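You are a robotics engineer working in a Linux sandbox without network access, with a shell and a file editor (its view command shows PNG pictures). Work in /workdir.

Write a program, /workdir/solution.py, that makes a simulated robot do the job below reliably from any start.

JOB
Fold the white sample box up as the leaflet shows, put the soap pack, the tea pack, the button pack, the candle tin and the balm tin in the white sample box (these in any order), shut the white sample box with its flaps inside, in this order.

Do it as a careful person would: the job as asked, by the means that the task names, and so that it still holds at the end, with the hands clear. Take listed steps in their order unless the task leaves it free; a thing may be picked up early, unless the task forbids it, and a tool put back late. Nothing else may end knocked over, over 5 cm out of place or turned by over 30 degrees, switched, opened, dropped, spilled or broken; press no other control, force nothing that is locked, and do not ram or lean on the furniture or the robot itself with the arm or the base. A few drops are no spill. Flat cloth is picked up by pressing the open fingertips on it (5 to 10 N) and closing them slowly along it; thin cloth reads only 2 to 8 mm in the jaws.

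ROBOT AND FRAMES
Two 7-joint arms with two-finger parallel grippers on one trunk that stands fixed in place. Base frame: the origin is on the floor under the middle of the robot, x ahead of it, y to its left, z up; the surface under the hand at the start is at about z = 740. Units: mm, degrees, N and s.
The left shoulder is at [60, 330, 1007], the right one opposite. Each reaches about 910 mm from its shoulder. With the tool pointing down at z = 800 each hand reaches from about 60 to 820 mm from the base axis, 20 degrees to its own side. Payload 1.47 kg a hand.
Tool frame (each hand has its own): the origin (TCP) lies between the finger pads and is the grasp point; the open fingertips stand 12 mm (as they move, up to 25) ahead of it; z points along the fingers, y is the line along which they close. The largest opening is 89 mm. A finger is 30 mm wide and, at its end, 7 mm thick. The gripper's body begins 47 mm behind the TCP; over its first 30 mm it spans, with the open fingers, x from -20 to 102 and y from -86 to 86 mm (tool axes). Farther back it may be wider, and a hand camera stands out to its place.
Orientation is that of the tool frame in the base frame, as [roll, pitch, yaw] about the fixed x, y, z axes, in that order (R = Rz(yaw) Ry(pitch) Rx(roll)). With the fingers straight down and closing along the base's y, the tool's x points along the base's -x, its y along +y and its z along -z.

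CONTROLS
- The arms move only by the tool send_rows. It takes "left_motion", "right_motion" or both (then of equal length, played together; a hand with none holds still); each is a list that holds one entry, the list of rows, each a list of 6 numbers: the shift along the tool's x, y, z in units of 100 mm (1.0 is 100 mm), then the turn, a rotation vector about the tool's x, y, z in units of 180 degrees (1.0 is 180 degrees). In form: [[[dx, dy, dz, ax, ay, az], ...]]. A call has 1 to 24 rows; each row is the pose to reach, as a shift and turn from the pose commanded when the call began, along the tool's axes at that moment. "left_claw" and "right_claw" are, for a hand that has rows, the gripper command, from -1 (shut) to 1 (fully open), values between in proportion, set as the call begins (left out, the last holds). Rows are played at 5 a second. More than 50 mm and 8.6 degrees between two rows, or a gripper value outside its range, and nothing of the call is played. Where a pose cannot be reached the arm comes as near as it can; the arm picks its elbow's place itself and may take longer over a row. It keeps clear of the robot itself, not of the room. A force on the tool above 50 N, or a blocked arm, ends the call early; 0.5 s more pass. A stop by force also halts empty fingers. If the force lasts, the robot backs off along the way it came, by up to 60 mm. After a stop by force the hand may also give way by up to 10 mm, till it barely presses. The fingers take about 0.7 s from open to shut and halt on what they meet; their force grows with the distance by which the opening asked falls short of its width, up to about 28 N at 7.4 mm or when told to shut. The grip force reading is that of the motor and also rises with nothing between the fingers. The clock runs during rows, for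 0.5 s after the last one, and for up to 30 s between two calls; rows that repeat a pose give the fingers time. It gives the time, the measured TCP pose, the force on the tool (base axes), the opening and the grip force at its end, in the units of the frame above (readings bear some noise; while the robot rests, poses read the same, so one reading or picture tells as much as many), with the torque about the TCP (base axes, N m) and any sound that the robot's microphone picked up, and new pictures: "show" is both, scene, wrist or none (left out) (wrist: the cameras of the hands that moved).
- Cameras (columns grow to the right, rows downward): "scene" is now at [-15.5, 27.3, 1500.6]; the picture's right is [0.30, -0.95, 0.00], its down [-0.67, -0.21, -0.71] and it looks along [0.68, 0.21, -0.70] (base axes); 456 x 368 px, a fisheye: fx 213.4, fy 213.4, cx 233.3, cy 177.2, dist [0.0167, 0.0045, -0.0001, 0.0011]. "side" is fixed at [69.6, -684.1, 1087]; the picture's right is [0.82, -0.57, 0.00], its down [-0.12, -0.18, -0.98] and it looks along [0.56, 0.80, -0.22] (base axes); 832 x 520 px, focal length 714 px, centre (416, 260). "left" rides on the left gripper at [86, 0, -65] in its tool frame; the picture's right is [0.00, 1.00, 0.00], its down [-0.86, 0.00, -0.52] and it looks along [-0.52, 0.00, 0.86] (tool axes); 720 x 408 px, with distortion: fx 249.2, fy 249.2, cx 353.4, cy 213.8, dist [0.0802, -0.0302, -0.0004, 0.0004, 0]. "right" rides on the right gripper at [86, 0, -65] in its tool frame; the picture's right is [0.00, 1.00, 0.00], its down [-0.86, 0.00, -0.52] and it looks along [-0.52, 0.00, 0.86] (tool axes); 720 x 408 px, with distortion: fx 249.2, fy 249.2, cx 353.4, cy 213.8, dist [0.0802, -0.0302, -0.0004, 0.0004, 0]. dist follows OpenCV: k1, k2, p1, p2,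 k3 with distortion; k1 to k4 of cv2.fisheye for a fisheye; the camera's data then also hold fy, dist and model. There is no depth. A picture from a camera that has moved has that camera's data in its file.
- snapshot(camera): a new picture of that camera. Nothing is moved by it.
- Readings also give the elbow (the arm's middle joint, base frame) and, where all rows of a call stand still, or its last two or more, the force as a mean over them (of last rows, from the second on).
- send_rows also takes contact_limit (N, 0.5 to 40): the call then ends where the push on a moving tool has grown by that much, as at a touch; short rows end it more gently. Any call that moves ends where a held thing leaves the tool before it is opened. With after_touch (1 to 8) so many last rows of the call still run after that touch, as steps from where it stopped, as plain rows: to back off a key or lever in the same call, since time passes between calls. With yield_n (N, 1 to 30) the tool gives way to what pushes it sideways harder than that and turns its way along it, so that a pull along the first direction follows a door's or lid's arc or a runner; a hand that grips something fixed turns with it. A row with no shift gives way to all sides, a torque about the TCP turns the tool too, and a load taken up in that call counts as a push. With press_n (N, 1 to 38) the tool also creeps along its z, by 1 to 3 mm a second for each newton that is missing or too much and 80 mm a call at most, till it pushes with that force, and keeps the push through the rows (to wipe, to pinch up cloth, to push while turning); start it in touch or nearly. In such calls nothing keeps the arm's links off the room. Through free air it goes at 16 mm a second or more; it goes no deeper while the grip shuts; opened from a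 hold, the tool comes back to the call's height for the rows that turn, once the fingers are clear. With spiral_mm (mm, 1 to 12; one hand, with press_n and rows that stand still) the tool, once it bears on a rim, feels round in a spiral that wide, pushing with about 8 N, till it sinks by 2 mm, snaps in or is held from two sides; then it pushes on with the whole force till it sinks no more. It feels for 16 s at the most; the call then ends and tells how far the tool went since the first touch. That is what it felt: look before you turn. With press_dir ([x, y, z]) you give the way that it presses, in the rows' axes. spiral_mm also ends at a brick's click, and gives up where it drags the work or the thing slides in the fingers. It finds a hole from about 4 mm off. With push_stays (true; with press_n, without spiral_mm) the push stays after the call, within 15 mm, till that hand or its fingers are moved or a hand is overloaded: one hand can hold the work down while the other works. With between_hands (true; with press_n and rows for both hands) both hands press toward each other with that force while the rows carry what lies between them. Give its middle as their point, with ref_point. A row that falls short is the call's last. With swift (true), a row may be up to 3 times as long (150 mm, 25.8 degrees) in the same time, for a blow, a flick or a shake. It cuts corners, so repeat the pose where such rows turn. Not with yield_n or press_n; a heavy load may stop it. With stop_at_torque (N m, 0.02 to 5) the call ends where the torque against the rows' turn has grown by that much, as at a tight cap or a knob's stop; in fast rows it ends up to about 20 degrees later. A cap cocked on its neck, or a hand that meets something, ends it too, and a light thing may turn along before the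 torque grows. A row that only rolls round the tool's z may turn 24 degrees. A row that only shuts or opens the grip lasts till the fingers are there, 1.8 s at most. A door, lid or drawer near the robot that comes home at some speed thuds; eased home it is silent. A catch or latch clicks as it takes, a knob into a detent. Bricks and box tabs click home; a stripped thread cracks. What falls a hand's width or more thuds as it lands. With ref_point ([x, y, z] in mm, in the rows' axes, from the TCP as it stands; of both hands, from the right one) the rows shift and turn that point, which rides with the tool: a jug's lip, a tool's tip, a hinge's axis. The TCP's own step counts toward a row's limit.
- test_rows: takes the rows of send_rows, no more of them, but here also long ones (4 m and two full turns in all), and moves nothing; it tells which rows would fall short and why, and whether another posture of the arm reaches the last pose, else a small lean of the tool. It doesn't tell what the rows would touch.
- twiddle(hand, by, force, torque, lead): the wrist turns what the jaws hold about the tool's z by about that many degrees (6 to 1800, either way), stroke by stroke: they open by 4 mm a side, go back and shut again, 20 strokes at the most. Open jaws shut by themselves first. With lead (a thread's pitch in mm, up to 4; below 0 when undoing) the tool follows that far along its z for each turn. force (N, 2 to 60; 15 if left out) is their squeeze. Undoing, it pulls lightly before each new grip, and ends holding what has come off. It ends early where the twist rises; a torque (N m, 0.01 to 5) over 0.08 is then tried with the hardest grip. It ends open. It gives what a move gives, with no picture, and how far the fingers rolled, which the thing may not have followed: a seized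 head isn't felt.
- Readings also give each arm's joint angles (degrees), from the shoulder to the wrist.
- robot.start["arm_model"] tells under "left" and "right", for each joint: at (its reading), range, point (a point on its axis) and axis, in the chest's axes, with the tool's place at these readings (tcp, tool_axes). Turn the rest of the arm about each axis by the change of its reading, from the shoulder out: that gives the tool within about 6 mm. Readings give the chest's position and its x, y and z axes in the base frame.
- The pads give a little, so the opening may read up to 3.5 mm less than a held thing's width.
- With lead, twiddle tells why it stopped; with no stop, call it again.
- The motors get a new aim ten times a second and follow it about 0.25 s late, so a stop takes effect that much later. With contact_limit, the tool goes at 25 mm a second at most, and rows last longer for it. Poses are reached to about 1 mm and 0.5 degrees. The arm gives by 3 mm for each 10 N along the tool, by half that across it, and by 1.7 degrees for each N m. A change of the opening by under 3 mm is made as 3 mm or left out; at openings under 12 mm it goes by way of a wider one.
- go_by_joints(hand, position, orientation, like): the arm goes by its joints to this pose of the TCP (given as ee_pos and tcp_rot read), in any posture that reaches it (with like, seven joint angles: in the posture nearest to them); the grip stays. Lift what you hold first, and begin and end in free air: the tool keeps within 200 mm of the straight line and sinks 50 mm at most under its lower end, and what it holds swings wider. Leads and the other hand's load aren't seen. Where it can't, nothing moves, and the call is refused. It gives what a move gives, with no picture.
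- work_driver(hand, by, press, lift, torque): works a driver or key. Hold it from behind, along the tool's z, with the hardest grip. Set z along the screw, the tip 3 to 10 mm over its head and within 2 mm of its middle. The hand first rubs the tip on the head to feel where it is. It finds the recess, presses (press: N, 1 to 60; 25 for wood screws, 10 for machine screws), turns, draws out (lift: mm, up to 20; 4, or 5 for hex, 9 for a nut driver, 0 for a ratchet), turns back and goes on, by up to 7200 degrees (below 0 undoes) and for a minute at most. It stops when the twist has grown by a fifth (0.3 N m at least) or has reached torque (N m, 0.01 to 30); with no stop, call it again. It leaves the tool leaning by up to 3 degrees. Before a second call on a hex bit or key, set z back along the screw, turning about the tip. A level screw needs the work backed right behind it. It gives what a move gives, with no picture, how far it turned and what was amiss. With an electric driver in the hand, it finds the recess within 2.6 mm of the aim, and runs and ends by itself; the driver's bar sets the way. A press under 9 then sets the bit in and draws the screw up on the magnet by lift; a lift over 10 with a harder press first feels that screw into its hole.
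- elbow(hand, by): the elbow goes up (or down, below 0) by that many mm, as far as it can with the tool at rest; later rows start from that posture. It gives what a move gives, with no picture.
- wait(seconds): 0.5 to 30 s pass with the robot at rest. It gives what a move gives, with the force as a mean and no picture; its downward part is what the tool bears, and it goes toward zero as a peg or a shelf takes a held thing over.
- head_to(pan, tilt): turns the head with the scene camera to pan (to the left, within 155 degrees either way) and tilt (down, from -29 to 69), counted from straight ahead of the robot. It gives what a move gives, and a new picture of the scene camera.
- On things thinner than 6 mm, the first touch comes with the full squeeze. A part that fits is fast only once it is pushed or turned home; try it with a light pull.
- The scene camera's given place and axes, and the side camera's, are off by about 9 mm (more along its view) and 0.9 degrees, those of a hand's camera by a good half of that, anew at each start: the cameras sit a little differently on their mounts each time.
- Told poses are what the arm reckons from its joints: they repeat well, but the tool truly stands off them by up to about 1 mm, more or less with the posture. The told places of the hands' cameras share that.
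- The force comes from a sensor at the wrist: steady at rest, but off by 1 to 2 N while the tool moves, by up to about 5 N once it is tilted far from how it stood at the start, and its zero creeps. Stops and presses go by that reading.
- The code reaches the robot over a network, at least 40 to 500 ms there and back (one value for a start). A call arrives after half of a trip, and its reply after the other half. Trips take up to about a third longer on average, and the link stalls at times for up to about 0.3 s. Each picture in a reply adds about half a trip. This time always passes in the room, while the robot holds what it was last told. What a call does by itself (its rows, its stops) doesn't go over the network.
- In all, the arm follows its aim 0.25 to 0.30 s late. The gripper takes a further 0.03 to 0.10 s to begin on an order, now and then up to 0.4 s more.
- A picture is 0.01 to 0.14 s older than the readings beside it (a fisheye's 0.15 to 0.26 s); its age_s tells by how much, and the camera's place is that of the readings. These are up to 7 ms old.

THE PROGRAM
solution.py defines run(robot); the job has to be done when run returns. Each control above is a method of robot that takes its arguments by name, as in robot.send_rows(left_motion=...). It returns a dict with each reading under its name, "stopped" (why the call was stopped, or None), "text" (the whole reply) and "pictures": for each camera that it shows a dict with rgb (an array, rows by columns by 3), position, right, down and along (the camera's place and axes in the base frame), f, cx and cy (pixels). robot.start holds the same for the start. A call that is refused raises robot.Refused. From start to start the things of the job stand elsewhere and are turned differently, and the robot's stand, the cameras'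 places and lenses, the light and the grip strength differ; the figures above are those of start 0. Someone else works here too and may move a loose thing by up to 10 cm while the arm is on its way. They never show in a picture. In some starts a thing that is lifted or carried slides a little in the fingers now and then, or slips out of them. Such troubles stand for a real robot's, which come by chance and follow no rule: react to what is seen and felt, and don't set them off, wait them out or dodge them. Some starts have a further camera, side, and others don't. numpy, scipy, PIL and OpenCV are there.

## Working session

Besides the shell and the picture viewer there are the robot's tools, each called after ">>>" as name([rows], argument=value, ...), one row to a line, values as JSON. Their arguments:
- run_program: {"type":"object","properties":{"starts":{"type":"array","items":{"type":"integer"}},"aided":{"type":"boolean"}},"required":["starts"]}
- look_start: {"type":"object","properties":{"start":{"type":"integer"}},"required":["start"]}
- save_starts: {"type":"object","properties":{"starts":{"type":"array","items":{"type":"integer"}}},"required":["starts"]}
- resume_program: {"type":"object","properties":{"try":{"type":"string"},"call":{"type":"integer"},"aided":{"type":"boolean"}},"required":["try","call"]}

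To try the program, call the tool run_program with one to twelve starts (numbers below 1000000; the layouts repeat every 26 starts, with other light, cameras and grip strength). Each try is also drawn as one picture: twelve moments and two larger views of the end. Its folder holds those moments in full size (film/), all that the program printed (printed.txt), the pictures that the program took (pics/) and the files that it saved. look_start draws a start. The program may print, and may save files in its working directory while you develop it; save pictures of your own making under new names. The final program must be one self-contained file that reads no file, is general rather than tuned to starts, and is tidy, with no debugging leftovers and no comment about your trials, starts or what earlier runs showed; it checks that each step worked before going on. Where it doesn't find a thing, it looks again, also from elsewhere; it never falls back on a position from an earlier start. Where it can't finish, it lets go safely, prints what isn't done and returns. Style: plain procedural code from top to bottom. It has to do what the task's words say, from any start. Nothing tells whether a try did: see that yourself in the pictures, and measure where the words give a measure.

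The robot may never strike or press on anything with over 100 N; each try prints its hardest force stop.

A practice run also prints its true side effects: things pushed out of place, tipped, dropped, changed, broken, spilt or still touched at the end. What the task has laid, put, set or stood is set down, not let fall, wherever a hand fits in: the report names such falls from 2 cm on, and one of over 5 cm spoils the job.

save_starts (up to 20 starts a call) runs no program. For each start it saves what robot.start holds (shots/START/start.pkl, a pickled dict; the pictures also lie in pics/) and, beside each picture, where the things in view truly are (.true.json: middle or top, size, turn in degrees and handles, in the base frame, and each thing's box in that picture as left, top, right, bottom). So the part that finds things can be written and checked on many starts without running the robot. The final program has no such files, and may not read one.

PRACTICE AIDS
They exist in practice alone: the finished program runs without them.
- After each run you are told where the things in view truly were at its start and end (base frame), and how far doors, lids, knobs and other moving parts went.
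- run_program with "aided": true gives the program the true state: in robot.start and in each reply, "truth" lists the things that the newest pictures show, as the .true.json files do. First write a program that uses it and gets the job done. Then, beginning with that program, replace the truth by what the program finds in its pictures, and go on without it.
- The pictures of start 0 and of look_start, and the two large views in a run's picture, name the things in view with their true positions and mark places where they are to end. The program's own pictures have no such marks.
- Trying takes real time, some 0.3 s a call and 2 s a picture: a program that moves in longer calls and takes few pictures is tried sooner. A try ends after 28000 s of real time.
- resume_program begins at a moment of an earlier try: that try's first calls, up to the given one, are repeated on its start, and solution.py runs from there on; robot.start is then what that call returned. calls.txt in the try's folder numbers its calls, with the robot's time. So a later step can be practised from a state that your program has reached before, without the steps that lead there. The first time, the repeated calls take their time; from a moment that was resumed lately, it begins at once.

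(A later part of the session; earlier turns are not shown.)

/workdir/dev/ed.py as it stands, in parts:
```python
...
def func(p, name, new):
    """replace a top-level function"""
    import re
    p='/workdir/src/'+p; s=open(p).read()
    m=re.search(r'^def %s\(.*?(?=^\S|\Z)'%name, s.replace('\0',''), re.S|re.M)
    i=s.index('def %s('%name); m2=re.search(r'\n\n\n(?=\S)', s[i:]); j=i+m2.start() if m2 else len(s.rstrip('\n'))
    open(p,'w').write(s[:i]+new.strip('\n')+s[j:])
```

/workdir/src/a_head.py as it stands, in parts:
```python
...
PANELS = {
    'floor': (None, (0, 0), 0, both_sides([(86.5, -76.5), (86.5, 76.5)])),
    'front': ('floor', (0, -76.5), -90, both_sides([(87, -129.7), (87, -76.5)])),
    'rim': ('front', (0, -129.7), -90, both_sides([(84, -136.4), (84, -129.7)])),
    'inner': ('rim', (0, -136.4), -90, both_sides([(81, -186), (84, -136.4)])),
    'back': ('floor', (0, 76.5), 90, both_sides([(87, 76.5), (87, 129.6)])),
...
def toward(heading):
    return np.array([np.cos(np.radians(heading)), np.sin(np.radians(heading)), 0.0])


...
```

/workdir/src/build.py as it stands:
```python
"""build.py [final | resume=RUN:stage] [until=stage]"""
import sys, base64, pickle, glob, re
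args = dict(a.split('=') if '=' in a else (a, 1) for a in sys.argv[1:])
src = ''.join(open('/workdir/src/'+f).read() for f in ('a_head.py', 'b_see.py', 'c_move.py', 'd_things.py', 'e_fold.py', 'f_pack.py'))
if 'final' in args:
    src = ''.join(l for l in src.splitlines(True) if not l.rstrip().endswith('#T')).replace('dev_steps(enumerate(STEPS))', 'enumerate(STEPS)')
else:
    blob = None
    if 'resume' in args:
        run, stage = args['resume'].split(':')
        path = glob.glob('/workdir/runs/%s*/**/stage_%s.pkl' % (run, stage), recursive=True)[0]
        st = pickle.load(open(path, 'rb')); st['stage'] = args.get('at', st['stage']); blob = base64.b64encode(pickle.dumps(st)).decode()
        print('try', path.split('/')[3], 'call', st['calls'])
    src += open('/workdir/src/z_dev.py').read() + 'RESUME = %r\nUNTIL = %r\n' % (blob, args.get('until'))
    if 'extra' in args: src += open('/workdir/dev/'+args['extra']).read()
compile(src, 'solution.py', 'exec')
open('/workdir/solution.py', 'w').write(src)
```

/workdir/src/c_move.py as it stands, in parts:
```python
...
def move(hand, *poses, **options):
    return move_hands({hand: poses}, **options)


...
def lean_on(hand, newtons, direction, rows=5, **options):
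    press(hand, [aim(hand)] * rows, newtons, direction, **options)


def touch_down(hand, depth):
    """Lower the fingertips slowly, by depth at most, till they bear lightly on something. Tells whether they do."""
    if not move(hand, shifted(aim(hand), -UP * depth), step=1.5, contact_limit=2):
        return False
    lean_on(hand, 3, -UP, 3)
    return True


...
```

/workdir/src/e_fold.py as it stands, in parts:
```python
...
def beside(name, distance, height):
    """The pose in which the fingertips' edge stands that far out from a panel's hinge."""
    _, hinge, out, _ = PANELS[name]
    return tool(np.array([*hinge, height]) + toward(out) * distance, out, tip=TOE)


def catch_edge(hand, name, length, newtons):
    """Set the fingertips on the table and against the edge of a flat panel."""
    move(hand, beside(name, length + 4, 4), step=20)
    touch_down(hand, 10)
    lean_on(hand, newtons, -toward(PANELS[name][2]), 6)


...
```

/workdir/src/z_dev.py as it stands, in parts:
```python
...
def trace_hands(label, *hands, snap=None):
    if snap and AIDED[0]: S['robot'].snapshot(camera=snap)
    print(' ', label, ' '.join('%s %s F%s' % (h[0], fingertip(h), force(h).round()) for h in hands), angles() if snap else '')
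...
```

```bash
cd /workdir/runs/064_start23; grep -n "" log.txt | sed -n 1,110p | cut -c1-220; sed -n 183,195p calls.txt | cut -c1-300
```

```text
1:== look_round @0 t=0 cpu 1
2:box [632.3 323.2  -2.5] 0.86 err [ 2.3 -3.8 -0.5]  @17
3:soap p [553.5 -48.5   7.5] 1.00 err [-0.5  1.5  0.5] @18
4:tea pa [518.2  41.5  48.5] 1.00 err [1.2 2.5 1.5] @18
5:button [730.9 -82.5 152.1] 1.00 err [ -1.1 -11.5 -10.9] @18
6:candle [495.1 158.2  -0.8] 1.00 err [2.1 2.2 0. ] @18
7:balm t [636.   78.7  -9.6] 1.00 err [ 0.   1.7 -0. ] @18
8:table 740.0 250.0 -540.0
9:== clear_the_ground @18 t=26 cpu 3
10:candle [500.1 165.7   6.4] 0.58 err [7.1 9.7 0. ] right 44 0 45 @22
11:held 44.7
12:  set down 0.44 [0.1 0.  0.5]
13:tea pa [524.5  48.2  45.2] 0.60 err [ 7.5  9.2 -1.8] right 49 0 44 @34
14:held 43.2
15:  set down 0.04 [-0.4  0.2  0.8]
16:soap p [565.1 -46.5   7.6] 0.81 err [11.1  3.5  0.6] right 8 0 40 @46
17:held 40.0
18:  set down -0.03 [-0.1 -0.2  1.1]
19:balm t [642.7  83.2  15.8] 0.95 err [ 6.7  6.2 -0. ] right 35 15 45 @58
20:held 44.7
21:  set down 0.56 [ 0.  -0.5  0.6]
22:button [741.8 -73.3 163.5] 0.87 err [ 9.8 -2.3  0.5] right -28 15 36 @70
23:held 35.7
24:  set down 0.74 [ 0.4 -0.4  0.4]
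25:soap p [ 564.8 -304.7  -17.1] 1.00 err [ 4.8 -8.7  0.9] @81
26:tea pa [ 681.6 -405.6    3.6] 1.00 err [ 2.6 -6.6  3.6] @81
27:button [ 467.5 -302.4  -36.2] 1.00 err [ 5.5 -8.4 -3.2] @81
28:candle [ 681.2 -306.7    6.6] 1.00 err [ 2.2 -7.7 -0. ] @81
29:balm t [ 568.5 -403.7    9.8] 1.00 err [ 5.5 -5.7  0. ] @81
30:== bring_blank @81 t=158 cpu 13
31:box [549.6 178.3  -4.7] 0.95 err [-3.4 -1.7  0.3]  @93
32:box [477.9  30.3  -5.8] 0.96 err [-4.1 -1.7  0.2]  @102
33:== calibrate @102 t=205 cpu 13
34:box [482.1  30.4  -5.6] 0.98 err [ 0.1 -1.6  0.4]  @119
35:mounts [-3.9  0.  -4.8  0.1  0.1 -0.7] [ 1.6  6.5 -4.8 -0.4  0.1  0.4]
36:== fold_sides @119 t=240 cpu 15
37:box [481.6  30.2  -5.5] 1.00 err [-0.4 -1.8  0.5]  @125
38:  lifted r [126.6  -2.3  44.4] F[ 5. -2.  3.] l [-60.4  -1.1   2.2] F[-2.  1. 34.] 
39:  good 3.32
40:  over r [68.9 -0.1 28.2] F[ 5. -2. 10.] l [-58.1  -0.    2.2] F[-2.  1. 34.] RS=143 RF=-18 RB=-18
41:box [476.4  30.9  -6.2] 0.93 err [-0.6 -2.1 -0.2] RS=86 RF=-11 RB=-11 @141
42:  seen ('side', 1) [     0.  -5270. -14354.]
43:  lifted r [159.2  -0.1  12.3] F[0. 0. 1.] l [-57.6  -0.    2.4] F[ 1.  3. 33.] 
44:  good 2.49
45:  over r [68.2  0.1 27.5] F[ 5. -1.  7.] l [-58.   -0.    2.4] F[ 1.  3. 33.] RS=144 RF=-23 RB=-23
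46:box [472.6  31.3  -6.4] 0.92 err [-0.4 -1.7  0.6] RS=86 RF=-11 RB=-11 @153
47:  seen ('side', 1) [     0.  -5358. -14419.]
48:  lifted l [-132.6    0.1   43. ] F[-8.  1.  5.] r [58.9  1.1  2.8] F[ 3.  1. 30.] 
49:  good 1.32
50:  over l [-67.9  -0.4  25.8] F[-9.  1.  9.] r [58.   0.   2.8] F[ 3.  1. 30.] LS=146 LF=-25 LB=-25
51:box [468.   29.6  -7.2] 0.97 err [ 0.  -1.4 -0.2] LS=87 LF=-13 LB=-13 @169
52:  seen ('side', -1) [     0.  -5275. -12947.]
53:== fold_ears @169 t=362 cpu 16
54:  ear l [56.1 44.9 16.7] F[-0.  1.  1.] r [-49.6 -34.7   2.2] F[-1. -2. 22.] 
55:box [467.9  29.1  -7.1] 0.93 err [ 0.9 -0.9 -0.1] RB=89 @185
56:  seen ('ear', 1, 1) [    0.  -560. -2262. -3306.]
57:STOP @190 stopped in row 2 (left hand): the arm was blocked (arm near the robot's body); the commanded pose is now the m
58:Trouble: a hand ran into something
59:box [466.7  27.4  -7.3] 0.99 err [-0.3 -1.6 -0.3]  @200
60:  ear l [-55.   45.2  16.3] F[0. 0. 0.] r [ 50.1 -34.2   2.5] F[-1. -1. 20.] 
61:box [465.8  27.5  -7.4] 0.93 err [-0.2 -1.5  0.6] LB=89 @216
62:  seen ('ear', -1, 1) [    0.  -416. -2066. -3209.]
63:miss @222 right 7.3 0.4 [-104.  -21.  147.  128.   20.   35.  125.] ['right hand out of reach, approached as far as the arm can: row 18 (row 18: the arm would meet the other arm; short by 7.0 mm and 0.0 degrees)']
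64:  ear r [-51.4 -51.1  15.9] F[ 0. -0.  0.] l [50.8 36.1  2.7] F[-0. -1. 19.] 
65:box [464.4  28.3  -7.4] 0.91 err [ 0.4 -1.7  0.6] LF=83 @229
66:  seen ('ear', -1, -1) [    0.  -678. -2280. -3806.]
67:  ear r [ 55.3 -44.2  16.6] F[-1.  0.  0.] l [-50.5  36.4   2.5] F[-2. -1. 20.] 
68:box [464.   29.1  -7.5] 0.95 err [-0.  -1.9  0.5] RF=88 @242
69:  seen ('ear', 1, -1) [    0.  -589. -2150. -3402.]
70:== square_sides @242 t=560 cpu 18
71:box [465.2  29.2  -7.6] 0.97 err [ 0.2 -1.8  0.4]  @248
72:== fold_front @248 t=572 cpu 18
73:  caught r [   0.5 -200.8   -0.4] F[ -2. -12.  10.] l [ 0.2 30.6  7.6] F[-2. -3. 27.] 
74:  edge r [   0.4 -179.1   42.1] F[-2. -9.  6.] l [ 1.  34.5  7.6] F[-2.  2. 28.] WT=33 IW=16
75:  plough r [   0.  -178.3   45.2] F[-0.  0. -0.] l [ 1.1 34.7  7.6] F[-2.  2. 28.] WT=12 IW=2
76:  plough r [  -0.4 -173.5   44.7] F[0. 0. 0.] l [ 1.1 34.6  7.6] F[-3.  1. 29.] 
77:  plough r [   0.4 -164.4   43.5] F[0. 0. 0.] l [ 1.1 34.6  7.6] F[-2.  1. 28.] 
78:  plough r [  -0.2 -161.1   40.5] F[-0.  0. -1.] l [ 1.1 34.6  7.6] F[-2.  1. 29.] 
79:  plough r [  -0.  -160.2   41.5] F[ 0.  1. -0.] l [ 1.1 34.6  7.6] F[-2.  2. 28.] 
80:  plough r [  -0.7 -157.2   41. ] F[-0.  0. -0.] l [ 1.2 34.6  7.6] F[-2.  2. 28.] 
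81:  up r [  0.6 -91.   89.2] F[-0.  0. -1.] l [ 1.2 34.5  7.6] F[-2.  1. 28.] 
82:  bent r [  0.1 -47.1  55.3] F[-0.  0. -0.] l [ 1.2 34.5  7.6] F[-2.  2. 28.] 
83:box [464.3  34.3  -8. ] 0.85 err [ 0.3 -0.7  0. ]  @283
84:  caught r [   0.8 -199.3   -0.3] F[ -1. -12.   6.] l [ 0.1 31.8  7.5] F[-2. -2. 29.] 
85:  edge r [   0.1 -163.    42.8] F[ 0. -3.  2.] l [ 0.2 32.8  7.5] F[-3. -1. 29.] FW=5 WT=51 IW=15
86:  plough r [   0.5 -179.9   45.1] F[ 1. -2.  0.] l [ 0.2 32.8  7.5] F[-3. -2. 29.] FW=7 WT=36 IW=8
87:  plough r [   0.4 -174.9   44.8] F[ 0. -3.  1.] l [ 0.4 32.9  7.5] F[-2. -2. 29.] FW=3 WT=44 IW=11
88:  plough r [  -0.  -166.5   43.3] F[ 0. -3.  2.] l [ 0.4 32.9  7.5] F[-2. -1. 29.] WT=51 IW=14
89:  plough r [   0.6 -161.8   40.8] F[-0. -2.  1.] l [ 0.4 32.9  7.5] F[-2. -1. 29.] FW=7 WT=49 IW=12
90:  plough r [   0.3 -160.6   41.5] F[ 1. -1. -0.] l [ 0.5 33.   7.5] F[-3. -1. 29.] FW=11 WT=44 IW=11
91:  plough r [  -0.5 -157.5   41.6] F[-0. -2. -1.] l [ 0.5 33.   7.5] F[-3. -1. 29.] FW=13
92:  up r [ -0.3 -91.1  87.5] F[ 0. -1.  0.] l [ 0.6 33.   7.5] F[-2. -1. 29.] LS=85 LF=86 FW=62
93:  bent r [  0.7 -46.1  59.2] F[-1. -1.  8.] l [ 0.5 33.1  7.5] F[-2. -1. 29.] LF=90 FW=82 WT=80 IW=14
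94:  roll 54 r [  0.2 -54.8  49.1] F[ 1. -0.  2.] LF=91 FW=84 WT=78 IW=12
95:  roll 50 r [  0.1 -53.6  41.3] F[-0.  0.  3.] LS=89 RF=91 FW=86 WT=87 IW=14
96:  roll 46 r [  0.3 -55.3  34.6] F[-0.  1.  5.] LF=89 RF=89 WT=93 IW=20
97:  roll 41 r [  0.6 -58.6  27.3] F[1. 2. 4.] LS=90 FW=88 WT=97 IW=33
98:  roll 30 r [  0.5 -62.3  22.2] F[0. 2. 4.] IW=51
99:  roll 22 r [  0.5 -64.8  20.8] F[1. 6. 3.] IW=63
100:  drawn 20.3 r [ -0.6 -72.4  11.6] F[ 0. -1.  3.] RS=89 WT=83 IW=84
101:  drawn 9.3 r [ -0.8 -72.8  14.4] F[ 0.  0. -0.] FW=90 WT=71 IW=109
102:  pinched 9.3 r [  0.9 -72.9  11.8] F[1. 0. 4.] 
103:  >> heard: click, click @340
104:  top r [  0.7 -73.   57.3] F[0. 0. 0.] 
105:  pressed 2 r [  1.1 -72.1  55.4] F[ 2. -1. 29.] WT=90 IW=89
106:box [457.2  29.6  -8.3] 0.97 err [ 0.2 -1.4 -0.3]  @347
107:== tray_to_the_right @347 t=742 cpu 19
108:box [ 468.7 -126.1    0.1] 0.99 err [-0.3 -1.1  0.1]  @356
109:== fold_lid_flaps @356 t=758 cpu 20
110:  lifted l [-122.1  216.6   35.8] F[-7.  2.  4.] r [ 54.  216.3   4.8] F[ 3. -4. 29.] 
183 409.1 s send_rows
184 409.5 s snapshot
185 410.1 s snapshot
186 411.8 s send_rows
187 414.8 s send_rows
188 416.5 s send_rows
189 418.7 s send_rows
190 422.2 s send_rows
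191 428.6 s send_rows
192 432.3 s send_rows
193 434.1 s send_rows
194 437.8 s send_rows
195 439.2 s send_rows
```

View /workdir/runs/064_start23/film.png

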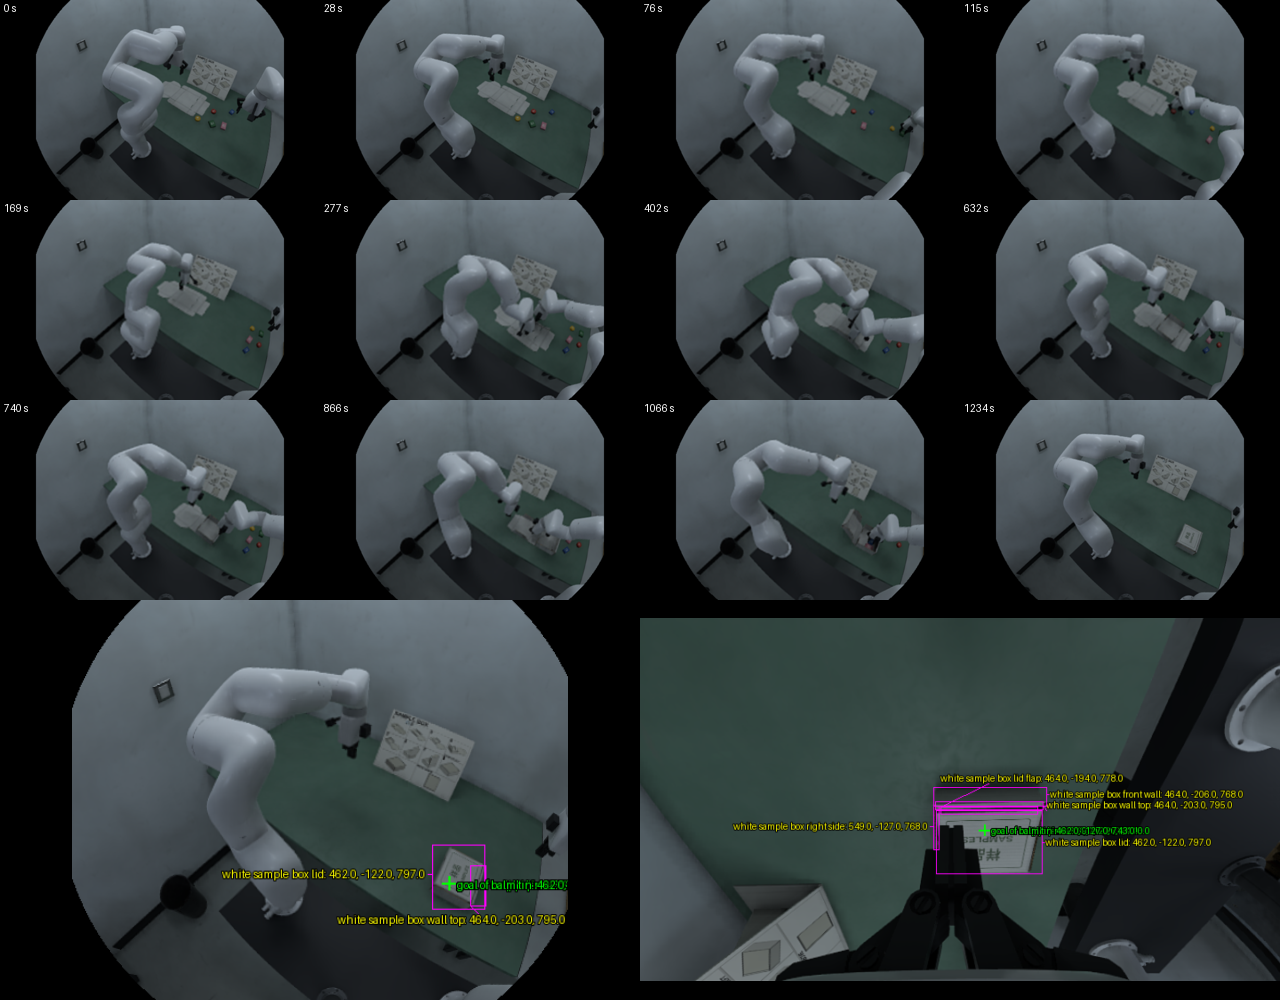

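```bash
cd /workdir/runs; for d in 064_*; do echo "$d caught=$(grep -c caught $d/log.txt) lifted=$(grep -c '  lifted [lr] ' $d/log.txt) ear=$(grep -c '  ear' $d/log.txt) roll=$(grep -c 'roll 5[2-9]' $d/log.txt) pinched=$(grep -c pinched $d/log.txt) pressed=$(grep -c pressed $d/log.txt) held=$(grep -c '^held' $d/log.txt) lost=$(grep -c '^lost' $d/log.txt) miss=$(grep -c '^miss' $d/log.txt) gap=$(grep -c '^gap' $d/log.txt)"; done; grep -h -E "^(miss|gap|STOP|lost)" 064_*/log.txt | cut -c1-210; grep -E "  (caught|edge)" 064_*/log.txt | cut -c1-150
```

```text
064_start12 caught=1 lifted=6 ear=4 roll=2 pinched=1 pressed=1 held=10 lost=0 miss=1 gap=8
064_start15 caught=1 lifted=6 ear=4 roll=1 pinched=1 pressed=1 held=9 lost=4 miss=5 gap=7
064_start19 caught=1 lifted=6 ear=4 roll=1 pinched=1 pressed=1 held=11 lost=1 miss=3 gap=7
064_start2 caught=2 lifted=7 ear=4 roll=1 pinched=1 pressed=1 held=10 lost=0 miss=18 gap=8
064_start21 caught=1 lifted=6 ear=4 roll=1 pinched=1 pressed=1 held=11 lost=0 miss=5 gap=8
064_start23 caught=2 lifted=6 ear=4 roll=1 pinched=1 pressed=1 held=10 lost=0 miss=2 gap=7
064_start24 caught=1 lifted=6 ear=4 roll=1 pinched=1 pressed=1 held=10 lost=2 miss=4 gap=7
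064_start25 caught=1 lifted=6 ear=4 roll=1 pinched=1 pressed=1 held=10 lost=0 miss=5 gap=8
gap 125 @189
gap 125 @382
gap 124 @385
miss @386 left 4.2 0.3 [ 111.  -30.  -85.  144.  -26.   34. -134.] []
gap 122 @414
gap 122 @416
gap 124 @550
gap 123 @552
gap 123 @554
miss @76 left 5.5 0.1 [34. 59.  3. 50. -3. 70. 79.] []
lost [467.   25.   54.4] 0.26
lost [498.2  76.   61.2] 0.53
lost [356.8 -25.8   9.7] 0.17
lost [345.3   4.9  -1.6] 0.57
miss @342 right 4.2 0.1 [-31.  13.  55. 122. -13.  51.  58.] []
miss @369 right 7.6 0.3 [ -5.  51.  54.  88. -20.  58.  47.] []
miss @372 right 8.0 0.5 [ 20.  66.  36.  52. -34.  71.  49.] []
miss @375 right 8.1 0.5 [ 18.  65.  36.  58. -35.  66.  51.] []
gap 122 @381
gap 122 @384
gap 121 @413
gap 121 @415
gap 125 @549
gap 123 @551
gap 124 @553
lost [404.4  82.6  29.6] 0.56
miss @314 right 5.3 0.1 [-81. -31. 113. 124.  38.  49.  10.] []
miss @342 right 5.6 0.2 [-112.  -47.  131.   84.   58.   75.    6.] []
gap 125 @354
gap 125 @357
miss @377 right 7.5 0.2 [-76. -45. 102. 118.  71.  63.  82.] []
gap 122 @386
gap 123 @388
gap 124 @534
gap 123 @536
gap 124 @538
miss @339 right 4.1 0.8 [-93. -34. 127. 121.  40.  44.   8.] []
miss @356 right 5.0 0.1 [-86. -29. 118. 123.  35.  48.  11.] []
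miss @357 right 4.8 0.5 [-90. -29. 108. 117.  34.  58.  21.] []
miss @360 right 5.0 0.1 [-84. -28. 117. 124.  35.  48.  11.] []
miss @361 right 4.5 0.1 [-90. -34. 124. 124.  43.  43.   6.] []
miss @362 right 4.5 0.1 [-90. -34. 124. 125.  43.  43.   6.] []
miss @363 right 5.2 0.2 [-98. -27. 118. 136.  41.  38. -12.] []
miss @364 right 5.1 0.2 [-98. -27. 118. 136.  41.  38. -12.] []
miss @365 right 5.2 0.3 [-78. -18.  95. 135.  25.  46.  -0.] []
miss @366 right 4.9 0.1 [-103.  -28.  113.  115.   31.   57.   -5.] []
miss @371 right 4.7 0.3 [-116.  -51.  141.   87.   60.   65.    2.] []
miss @384 right 5.9 0.2 [-114.  -44.  136.   86.   54.   72.    8.] []
miss @387 right 5.6 0.2 [-123.  -69.  132.   52.   46.   74.   21.] []
miss @390 right 6.0 0.3 [-120.  -69.  132.   58.   47.   70.   19.] []
gap 87 @395
miss @400 left 4.1 0.1 [ 112.  -32.  -87.  143.  -28.   34. -134.] []
gap 125 @412
gap 125 @415
miss @416 left 4.3 0.2 [ 112.  -31.  -86.  144.  -28.   34. -133.] []
miss @435 right 6.9 0.3 [-76. -42. 103. 120.  69.  62.  82.] []
miss @438 right 7.1 0.1 [-95. -37. 109. 136.  76.  56.  50.] []
gap 120 @444
gap 121 @446
gap 124 @580
gap 123 @582
gap 123 @584
miss @219 right 4.7 0.5 [-108.  -20.  151.  129.   16.   35.  122.] ['right hand out of reach, approached as far as the arm can: row 18 (row 18: the arm would meet the other arm; short by 5.0 mm and 0.0 degrees
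gap 124 @289
miss @304 right 4.6 0.4 [-85. -28. 119. 124.  34.  47.  13.] []
miss @332 right 5.4 0.3 [-115.  -45.  136.   84.   54.   73.    7.] []
gap 124 @344
gap 124 @347
miss @348 left 4.1 0.3 [ 112.  -28.  -86.  144.  -22.   32. -137.] []
miss @367 right 6.8 0.1 [-78. -41. 104. 119.  68.  61.  83.] []
gap 121 @376
gap 121 @378
gap 124 @511
gap 123 @513
gap 123 @515
STOP @190 stopped in row 2 (left hand): the arm was blocked (arm near the robot's body); the commanded pose is now the m
miss @222 right 7.3 0.4 [-104.  -21.  147.  128.   20.   35.  125.] ['right hand out of reach, approached as far as the arm can: row 18 (row 18: the arm would meet the other arm; short by 7.0 mm and 0.0 degrees
miss @372 right 5.2 0.1 [ 5. 42. 39. 88. -4. 56. 38.] []
gap 124 @384
gap 124 @387
gap 121 @416
gap 121 @418
gap 123 @552
gap 123 @554
gap 122 @556
lost [419.6   1.8  36.7] 0.52
lost [410.5  41.4  10.9] 0.47
miss @343 right 5.1 0.1 [-81. -32. 113. 124.  39.  49.   9.] []
miss @371 right 5.1 0.3 [-112.  -47.  131.   83.   58.   75.    6.] []
gap 125 @383
gap 125 @386
miss @387 left 4.2 0.2 [ 113.  -31.  -87.  142.  -26.   34. -136.] []
miss @406 right 8.6 0.4 [-77. -44. 102. 118.  70.  63.  82.] []
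gap 122 @415
gap 122 @417
gap 124 @551
gap 123 @553
gap 123 @555
STOP @62 stopped in row 8 (right hand): the held thing left the tool; the commanded pose is now the measured one
gap 125 @274
miss @291 right 5.1 0.1 [-92. -25. 126. 123.  28.  45.  15.] []
miss @319 right 6.0 0.4 [-116.  -43.  139.   85.   52.   71.    8.] []
miss @322 right 7.9 0.4 [-123.  -68.  134.   53.   43.   73.   21.] []
gap 125 @331
gap 125 @334
miss @354 right 7.5 0.3 [-78. -38. 106. 119.  66.  58.  84.] []
miss @357 right 8.4 0.3 [-97. -33. 112. 136.  73.  52.  52.] []
gap 119 @363
gap 120 @365
gap 124 @498
gap 123 @500
gap 123 @502
064_start12/log.txt:  caught r [   0.3 -201.3   -0.1] F[ -2. -11.   9.] l [-0.2 30.6  7.8] F[-4. -2. 27.] 
064_start12/log.txt:  edge r [  -0.3 -179.3   43.4] F[-1. -8.  4.] l [ 0.6 33.7  7.6] F[-4.  2. 29.] WT=34 IW=16
064_start15/log.txt:  caught r [  -0.5 -201.2    0.1] F[  0. -12.   6.] l [-0.  30.7  7.6] F[-2. -2. 28.] 
064_start15/log.txt:  edge r [  -0.5 -180.6   42.3] F[-0. -9.  3.] l [ 0.5 33.6  7.3] F[-3.  0. 28.] WT=34 IW=15
064_start19/log.txt:  caught r [  -0.2 -200.9   -0.4] F[ -2. -12.   7.] l [ 0.3 32.5  7.2] F[-2. -1. 28.] 
064_start19/log.txt:  edge r [  -0.1 -178.6   43.2] F[-2. -7.  5.] l [ 0.7 35.   7.1] F[-2.  2. 29.] WT=32 IW=20
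064_start2/log.txt:  caught r [   0.4 -201.8    0.5] F[ -3. -12.   8.] l [-0.9 31.   8. ] F[-2. -1. 27.] 
064_start2/log.txt:  edge r [  -0.1 -181.    42.8] F[-2. -9.  4.] l [-0.2 33.9  7.8] F[-2.  2. 28.] WT=33 IW=16
064_start2/log.txt:  caught r [   0.9 -195.3    0.7] F[-2. -5.  6.] l [-1.2 31.1  7.8] F[-2. -2. 28.] 
064_start2/log.txt:  edge r [  -0.4 -149.4   42.8] F[-1. -4. -0.] l [-1.1 31.2  7.8] F[-2. -2. 27.] FW=15 WT=42 IW=32
064_start21/log.txt:  caught r [  -0.  -200.5    0.7] F[ -3. -11.   9.] l [-0.6 31.3  7.9] F[-3. -3. 28.] 
064_start21/log.txt:  edge r [   0.  -178.    42.6] F[-1. -9.  5.] l [ 0.5 35.4  7.8] F[-4.  3. 30.] WT=31 IW=20
064_start23/log.txt:  caught r [   0.5 -200.8   -0.4] F[ -2. -12.  10.] l [ 0.2 30.6  7.6] F[-2. -3. 27.] 
064_start23/log.txt:  edge r [   0.4 -179.1   42.1] F[-2. -9.  6.] l [ 1.  34.5  7.6] F[-2.  2. 28.] WT=33 IW=16
064_start23/log.txt:  caught r [   0.8 -199.3   -0.3] F[ -1. -12.   6.] l [ 0.1 31.8  7.5] F[-2. -2. 29.] 
064_start23/log.txt:  edge r [   0.1 -163.    42.8] F[ 0. -3.  2.] l [ 0.2 32.8  7.5] F[-3. -1. 29.] FW=5 WT=51 IW=15
064_start24/log.txt:  caught r [   0.8 -201.6   -0.3] F[ -3. -12.   9.] l [ 0.5 31.6  6.9] F[-3. -1. 29.] 
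064_start24/log.txt:  edge r [   1.2 -179.4   42.4] F[-1. -8.  5.] l [ 1.  33.6  6.9] F[-3.  2. 30.] WT=35 IW=18
064_start25/log.txt:  caught r [   0.1 -201.1   -0.1] F[ -2. -12.   7.] l [-0.3 31.2  6.4] F[-4. -2. 29.] 
064_start25/log.txt:  edge r [   0.6 -178.3   43.2] F[-2. -7.  3.] l [ 1.  34.3  6.4] F[-3.  1. 29.] WT=35 IW=17
```

```bash
cd /workdir/runs; for s in 2 12 19 25; do echo == $s; grep -E "  (caught|edge|plough|up|bent)" 064_start$s/log.txt | sed -E 's/ l \[[^]]*\] F\[[^]]*\]//' | cut -c1-150; done; grep -n -A14 "gap 87" 064_start2/log.txt | cut -c1-200;  grep -n -B12 "gap 87" 064_start2/log.txt | cut -c1-200
```

```text
== 2
  caught r [   0.4 -201.8    0.5] F[ -3. -12.   8.] 
  edge r [  -0.1 -181.    42.8] F[-2. -9.  4.] WT=33 IW=16
  plough r [  -0.3 -181.5   45.1] F[-1. -5.  1.] FW=3 WT=31 IW=14
  plough r [  -0.1 -178.    45.8] F[-2. -8.  4.] FW=-0 WT=36 IW=16
  plough r [   0.4 -174.1   47.4] F[ -6. -17.  18.] IW=20
  plough r [   2.  -167.3   48.3] F[ -6. -14.  19.] IW=28
  plough r [   1.9 -165.1   46.6] F[ -3. -10.  14.] WT=34 IW=32
  plough r [   2.3 -160.3   46.3] F[ 0. -6.  8.] WT=37 IW=34
  up r [ -1.2 -91.   87.8] F[-1. -1. -0.] IW=14
  bent r [ -0.7 -47.4  56. ] F[-1. -1. -0.] WT=17
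  caught r [   0.9 -195.3    0.7] F[-2. -5.  6.] 
  edge r [  -0.4 -149.4   42.8] F[-1. -4. -0.] FW=15 WT=42 IW=32
  plough r [   0.1 -180.8   44.1] F[-0. -3.  0.] FW=6 WT=27 IW=20
  plough r [  -0.2 -175.6   44.4] F[-1. -4.  1.] FW=2 WT=33 IW=25
  plough r [  -0.2 -167.2   42.7] F[-2. -4.  1.] WT=39 IW=30
  plough r [  -0.4 -162.2   39.9] F[-1. -3. -0.] FW=6 WT=37 IW=28
  plough r [  -0.  -161.6   40.5] F[-1. -2. -0.] FW=10 WT=33 IW=24
  plough r [  -0.5 -158.3   41.6] F[-2. -2. -1.] FW=12
  up r [ -0.2 -92.2  87.8] F[-1. -2. -0.] FW=60 WT=35
  bent r [ -0.6 -48.1  58.3] F[-3. -1.  6.] FW=79 WT=75 IW=31
  upright r [ -4.5 -20.    8.2] F[-2. -1. 11.] 
== 12
  caught r [   0.3 -201.3   -0.1] F[ -2. -11.   9.] 
  edge r [  -0.3 -179.3   43.4] F[-1. -8.  4.] WT=34 IW=16
  plough r [   0.1 -180.4   43.9] F[ 1. -3.  1.] FW=3 WT=32 IW=14
  plough r [   0.4 -175.5   44.7] F[-1. -6.  3.] FW=-0 WT=39 IW=16
  plough r [   0.1 -167.1   42.6] F[-0. -4.  2.] FW=2 WT=47
  plough r [   0.1 -160.9   40.2] F[ 1. -2.  1.] FW=8 WT=46 IW=14
  plough r [   0.4 -159.9   40.4] F[ 1. -1. -1.] FW=11 WT=41 IW=12
  plough r [  -0.5 -157.1   42.9] F[ 1. -2. -1.] FW=14 WT=39
  up r [ -0.5 -90.7  87.9] F[ 1. -1.  1.] FW=62 WT=42
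  bent r [ -0.1 -46.   59.4] F[-1.  0.  8.] RF=90 FW=86 WT=77
  upright r [ -0.  -21.2   7.9] F[ 0. -1.  9.] 
== 19
  caught r [  -0.2 -200.9   -0.4] F[ -2. -12.   7.] 
  edge r [  -0.1 -178.6   43.2] F[-2. -7.  5.] WT=32 IW=20
  plough r [  -0.  -180.3   44.7] F[-1. -4.  2.] FW=3 WT=29 IW=17
  plough r [   0.1 -175.6   45.2] F[-1. -6.  4.] FW=-0 WT=36 IW=20
  plough r [   0.2 -170.5   47.1] F[ -7. -12.  17.] IW=26
  plough r [  -0.3 -161.3   41. ] F[-0. -3.  1.] FW=8 WT=37 IW=22
  plough r [  -0.5 -159.7   41.3] F[-1. -2.  0.] FW=12 WT=33 IW=19
  plough r [  -0.3 -157.1   42. ] F[ 1. -2.  0.] FW=14
  up r [ -0.5 -89.9  88. ] F[-1. -2.  2.] FW=64
  bent r [  0.3 -46.8  59.7] F[-3. -1.  9.] LF=90 RF=90 FW=90 WT=64 IW=21
  upright r [  0.4 -22.    7.5] F[-0.  0.  9.] 
== 25
  caught r [   0.1 -201.1   -0.1] F[ -2. -12.   7.] 
  edge r [   0.6 -178.3   43.2] F[-2. -7.  3.] WT=35 IW=17
  plough r [   0.4 -180.9   43.7] F[ 1. -3.  0.] FW=4 WT=31 IW=13
  plough r [   0.1 -176.    44.6] F[ 0. -6.  2.] FW=0 WT=38 IW=16
  plough r [  -0.9 -166.4   42.2] F[-0. -4.  1.] WT=49
  plough r [  -0.4 -161.    40.1] F[-0. -2. -0.] FW=7 WT=47 IW=14
  plough r [  -1.  -160.5   39.2] F[-1. -1. -2.] FW=11 WT=41 IW=11
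  plough r [  -1.5 -157.7   41.3] F[-1. -2. -3.] FW=13 WT=40 IW=10
  up r [ -1.3 -90.5  87.3] F[-1. -1. -0.] FW=62 WT=42 IW=11
  bent r [ -1.  -46.5  59. ] F[-2. -0.  6.] LF=89 FW=84 WT=80
  upright r [ -6.4 -16.9   7.8] F[-2.  1. 10.] 
128:gap 87 @395
129-  good 0.93
130-  over r [ 68.2 215.9  21.2] F[-1. -1. -0.] l [-51.9 214.6   3.2] F[ 2.  5. 32.] 
131-miss @400 left 4.1 0.1 [ 112.  -32.  -87.  143.  -28.   34. -134.] []
132-box [ 465.  -128.9   -0. ] 0.92 err [-0.  -1.9 -0. ]  @402
133-  seen ('wing', 1) [-3403. -2102.     0.]
134-  lifted r [113.8 211.5  42.2] F[ 5. -4.  6.] l [-55.6 212.8   3.1] F[-3.  3. 34.] 
135-gap 125 @412
136-  good 1.06
137-  over r [ 68.2 214.9  19.9] F[ 1. -3.  2.] l [-52.  215.    3.1] F[-3.  3. 34.] RW=151
138-gap 125 @415
139-miss @416 left 4.3 0.2 [ 112.  -31.  -86.  144.  -28.   34. -133.] []
140-box [ 458.4 -129.8   -0.2] 0.96 err [-0.6 -1.8 -0.2] RW=91 @418
141-  seen ('wing', 1) [    0. -1546. -4028.]
142-  lifted l [  0.5 309.   37.6] F[0. 6. 3.] r [  2.  149.7   7.4] F[-6. -1. 32.] 
116-box [ 469.  -124.1    0. ] 0.97 err [-1.  -0.1  0. ]  @368
117-== fold_lid_flaps @368 t=778 cpu 18
118-miss @371 right 4.7 0.3 [-116.  -51.  141.   87.   60.   65.    2.] []
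119-  lifted l [-118.4  216.1   37. ] F[-9.  3.  6.] r [ 53.2 215.6   5.7] F[-0.  3. 30.] 
120-  good 1.18
121-  over l [-67.  214.8  21.6] F[-0. -0.  4.] r [ 52.  215.    5.7] F[-0.  2. 30.] LW=144
122-miss @384 right 5.9 0.2 [-114.  -44.  136.   86.   54.   72.    8.] []
123-box [ 467.3 -127.6   -0.3] 1.00 err [ 0.3  0.4 -0.3] LW=86 @386
124-  seen ('wing', -1) [    0. -1689. -4801.]
125-miss @387 right 5.6 0.2 [-123.  -69.  132.   52.   46.   74.   21.] []
126-miss @390 right 6.0 0.3 [-120.  -69.  132.   58.   47.   70.   19.] []
127-  lifted r [ 21.9 213.8  39. ] F[ 9. -1. -4.] l [-52.3 214.1   3.7] F[-2.  6. 32.] 
128:gap 87 @395
```

```bash
cd /workdir/src; cat ../dev/ed.py; cat > /tmp/e.py <<'EOF'
import sys; sys.path.insert(0,'/workdir/dev')
from ed import *
func('e_fold.py','catch_edge','''def catch_edge(hand, name, length, newtons):
    """Set the fingertips on the table and against the edge of a flat panel."""
    move(hand, beside(name, length + 4, 4), step=20)
    trace_hands('beside', hand)  #T
    touch_down(hand, 10)
    trace_hands('touched', hand)  #T
    lean_on(hand, newtons, -toward(PANELS[name][2]), 6)
    trace_hands('leant', hand, snap=hand)  #T
''')
EOF
python3 /tmp/e.py; python3 build.py resume=064_start2:fold_lid_flaps until=fold_lid_flaps
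```

```text
def sub(p, old, new):
    p='/workdir/src/'+p
    s=open(p).read(); assert s.count(old)==1,(p,old,s.count(old)); open(p,'w').write(s.replace(old,new))
def func(p, name, new):
    """replace a top-level function"""
    import re
    p='/workdir/src/'+p; s=open(p).read()
    m=re.search(r'^def %s\(.*?(?=^\S|\Z)'%name, s.replace('\0',''), re.S|re.M)
    i=s.index('def %s('%name); m2=re.search(r'\n\n\n(?=\S)', s[i:]); j=i+m2.start() if m2 else len(s.rstrip('\n'))
    open(p,'w').write(s[:i]+new.strip('\n')+s[j:])
try 064_start23 call 356
```

```bash
cd /workdir/src; sed -i "s#'/workdir/runs/%s\*/\*\*/stage_%s.pkl'#'/workdir/runs/%s/**/stage_%s.pkl'#" build.py; python3 build.py resume=064_start2:fold_lid_flaps until=fold_lid_flaps
```

```text
try 064_start2 call 368
```

>>> resume_program(try="064_start2", call=368, aided=true)

```text
start 2: the program ran to its end; ended at 888 s after 42 calls; force stops 0; side effects: none; picture: runs/065_start2/film.png
truly, at the start (base frame, mm): white sample box middle [526.0, 308.0, 741.0], turned 76.0 degrees; soap pack middle [533.0, 99.0, 749.0], turned 114.0 degrees; white sample box inside top [524.0, 308.0, 743.0], turned 76.0 degrees; tea pack middle [625.0, -1.0, 749.0], turned -108.0 degrees; button pack middle [730.0, 57.0, 748.0], turned 46.0 degrees; candle tin middle [731.0, -41.0, 749.0], turned 116.0 degrees; balm tin middle [840.0, -19.0, 749.0], turned 24.0 degrees; white sample box left back ear middle [400.0, 222.0, 741.0], turned to 0.0 degrees (shut 90.0, open 0.0); cap rail middle [644.0, -705.0, 749.0], turned -179.0 degrees; white sample box left side middle [499.0, 198.0, 741.0], turned to -0.0 degrees (shut 90.0, open 0.0); white sample box left lid wing middle [303.0, 257.0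, 741.0], turned to 0.0 degrees (shut 90.0, open 0.0); white sample box back wall middle [425.0, 332.0, 741.0], turned to -0.0 degrees (shut 90.0, open 0.0); white sample box lid middle [330.0, 355.0, 741.0], turned to -0.0 degrees (shut 90.0, open 0.0); cap rail middle [644.0, -767.0, 749.0], turned -180.0 degrees; long strip middle [644.0, -833.0, 779.0], turned -180.0 degrees; white sample box left front ear middle [599.0, 174.0, 741.0], turned to -0.0 degrees (shut 90.0, open 0.0)
truly, at the end (base frame, mm): white sample box middle [452.0, -39.0, 742.0], turned 0.0 degrees; soap pack middle [686.0, -404.0, 749.0], turned 54.0 degrees; white sample box inside top [452.0, -37.0, 743.0], turned 0.0 degrees; tea pack middle [688.0, -301.0, 749.0], turned -136.0 degrees; button pack middle [567.0, -399.0, 748.0], turned 7.0 degrees; candle tin middle [567.0, -299.0, 749.0], turned 96.0 degrees; balm tin middle [467.0, -300.0, 749.0], turned 6.0 degrees; white sample box right lid wing middle [556.0, 165.0, 742.0], turned to 0.4 degrees (shut 90.0, open 0.0); white sample box right back ear middle [512.0, 36.0, 770.0], turned to 86.8 degrees (shut 90.0, open 0.0); white sample box lid middle [454.0, 162.0, 741.0], turned to 0.0 degrees (shut 90.0, open 0.0); white sample box lid flap middle [455.0, 256.0, 742.0], turned to 0.3 degrees (shut 90.0, open 0.0); white sample box back wall middle [453.0, 64.0, 742.0], turned to -0.1 degrees (shut 90.0, open 0.0); white sample box right side middle [540.0, -40.0, 768.0], turned to 86.7 degrees (shut 90.0, open 0.0); white sample box left lid wing middle [372.0, 166.0, 762.0], turned to 88.6 degrees (shut 90.0, open 0.0); white sample box left back ear middle [395.0, 36.0, 769.0], turned to 87.6 degrees (shut 90.0, open 0.0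); white sample box right front ear middle [511.0, -113.0, 770.0], turned to 89.1 degrees (shut 90.0, open 0.0)
truly, parts that move: white sample box left back ear turns from 90 (shut) to 0 (open) degrees: 0 at the start, -31.2 to 150.6 on the way, 87.6 at the end; white sample box left side turns from 90 (shut) to 0 (open) degrees: -0 at the start, -0 to 147.6 on the way, 87.9 at the end; white sample box left lid wing turns from 90 (shut) to 0 (open) degrees: 0 at the start, 0 to 148.5 on the way, 88.6 at the end; white sample box back wall turns from 90 (shut) to 0 (open) degrees: -0 at the start, -0.1 to 0.3 on the way, -0.1 at the end; white sample box lid turns from 90 (shut) to 0 (open) degrees: -0 at the start, -0.1 to 0.1 on the way, 0 at the end; white sample box left front ear turns from 90 (shut) to 0 (open) degrees: -0 at the start, -31.3 to 153.8 on the way, 88.8 at the end; white sample box right side turns from 90 (shut) to 0 (open) degrees: -0 at the start, -0 to 145.3 on the way, 86.7 at the end; white sample box right back ear turns from 90 (shut) to 0 (open) degrees: 0 at the start, -25.3 to 149.1 on the way, 86.8 at the end
Trouble: the right hand cannot get where it has to @371
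Trouble: the left hand cannot get where it has to @401
Trouble: the right hand cannot get where it has to @406
Not done: folding the lid's wings and flap, raising the back wall, packing the five things, shutting the box @410
```

```bash
cd /workdir/runs; cut -c1-220 065_start2/log.txt; ls 064_start2/pics | tail -30 | tr '\n' ' '
```

```text
== fold_lid_flaps @368 t=784 cpu 1
gap 123 @369
miss @371 right 114.5 0.3 [-117.  -57.  149.   70.   54.   65.   18.] ['left hand out of reach, approached as far as the arm can: row 12 (row 12: the arm would meet the other arm; short by 11.0 mm and 0.0 degrees)']
Trouble: the right hand cannot get where it has to
lost [456.8 -72.1  -0.6] 0.44
box [456.7 -38.7  -0.5] 0.68 err [-0.3 -1.7  0.5] RS=87 LF=89 RF=89 FW=40 WT=43 IW=13 @381
  beside l [-146.5  214.3    4. ] F[1. 0. 0.] 
  touched l [-146.5  214.5    0.6] F[-0.  2.  5.] 
  leant l [-140.7  214.3    0.7] F[-14.  -3.   9.] LS=88 LB=88 RB=87
  lifted l [-122.1  216.3   37.1] F[-10.   4.   8.] r [ 53.8 217.3   4.9] F[ 1. -4. 31.] 
  good 0.3
  over l [-68.  214.7  21. ] F[-2.  1.  1.] r [ 52.  215.    4.9] F[ 1. -5. 32.] LW=148
miss @398 right 5.3 0.1 [22. 49. 29. 73. -0. 58. 42.] []
box [452.6 -38.8  -0.3] 0.90 err [ 0.6  0.2 -0.3] LW=89 @400
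  seen ('wing', -1) [    0. -1953. -5009.]
miss @401 left 83.1 4.5 [  71.  -24.  -55.  155.  -12.   36. -153.] ['right hand out of reach, approached as far as the arm can: row 3 (row 3: the arm is stretched; short by 5.0 mm and 1.0 degrees)']
Trouble: the left hand cannot get where it has to
miss @403 right 168.4 0.2 [38. 69. 16. 29. -8. 82. 44.] ['right hand out of reach, approached as far as the arm can: row 1 (row 1: the arm is stretched; short by 10.0 mm and 0.0 degrees)']
miss @406 right 192.4 0.2 [39. 70. 14. 23. -6. 86. 44.] ['right hand out of reach, approached as far as the arm can: row 2 (row 2: the arm is stretched; short by 24.0 mm and 0.0 degrees)']
Trouble: the right hand cannot get where it has to
miss @408 right 135.9 0.0 [39. 70. 14. 22. -6. 88. 44.] ['right hand out of reach, approached as far as the arm can: row 1 (row 1: the arm is stretched; short by 9.0 mm and 0.0 degrees)']
Not done: folding the lid's wings and flap, raising the back wall, packing the five things, shutting the box
614_right.json 614_right.png 616_right.json 616_right.png 618_right.json 618_right.png 620_right.json 620_right.png 622_right.json 622_right.png 625_right.json 625_right.png 634_left.json 634_left.png 637_left.json 637_left.png 639_left.json 639_left.png 641_left.json 641_left.png 644_left.json 644_left.png 649_left.json 649_left.png 650_right.json 650_right.png 655_left.json 655_left.png 656_right.json 656_right.png 
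```

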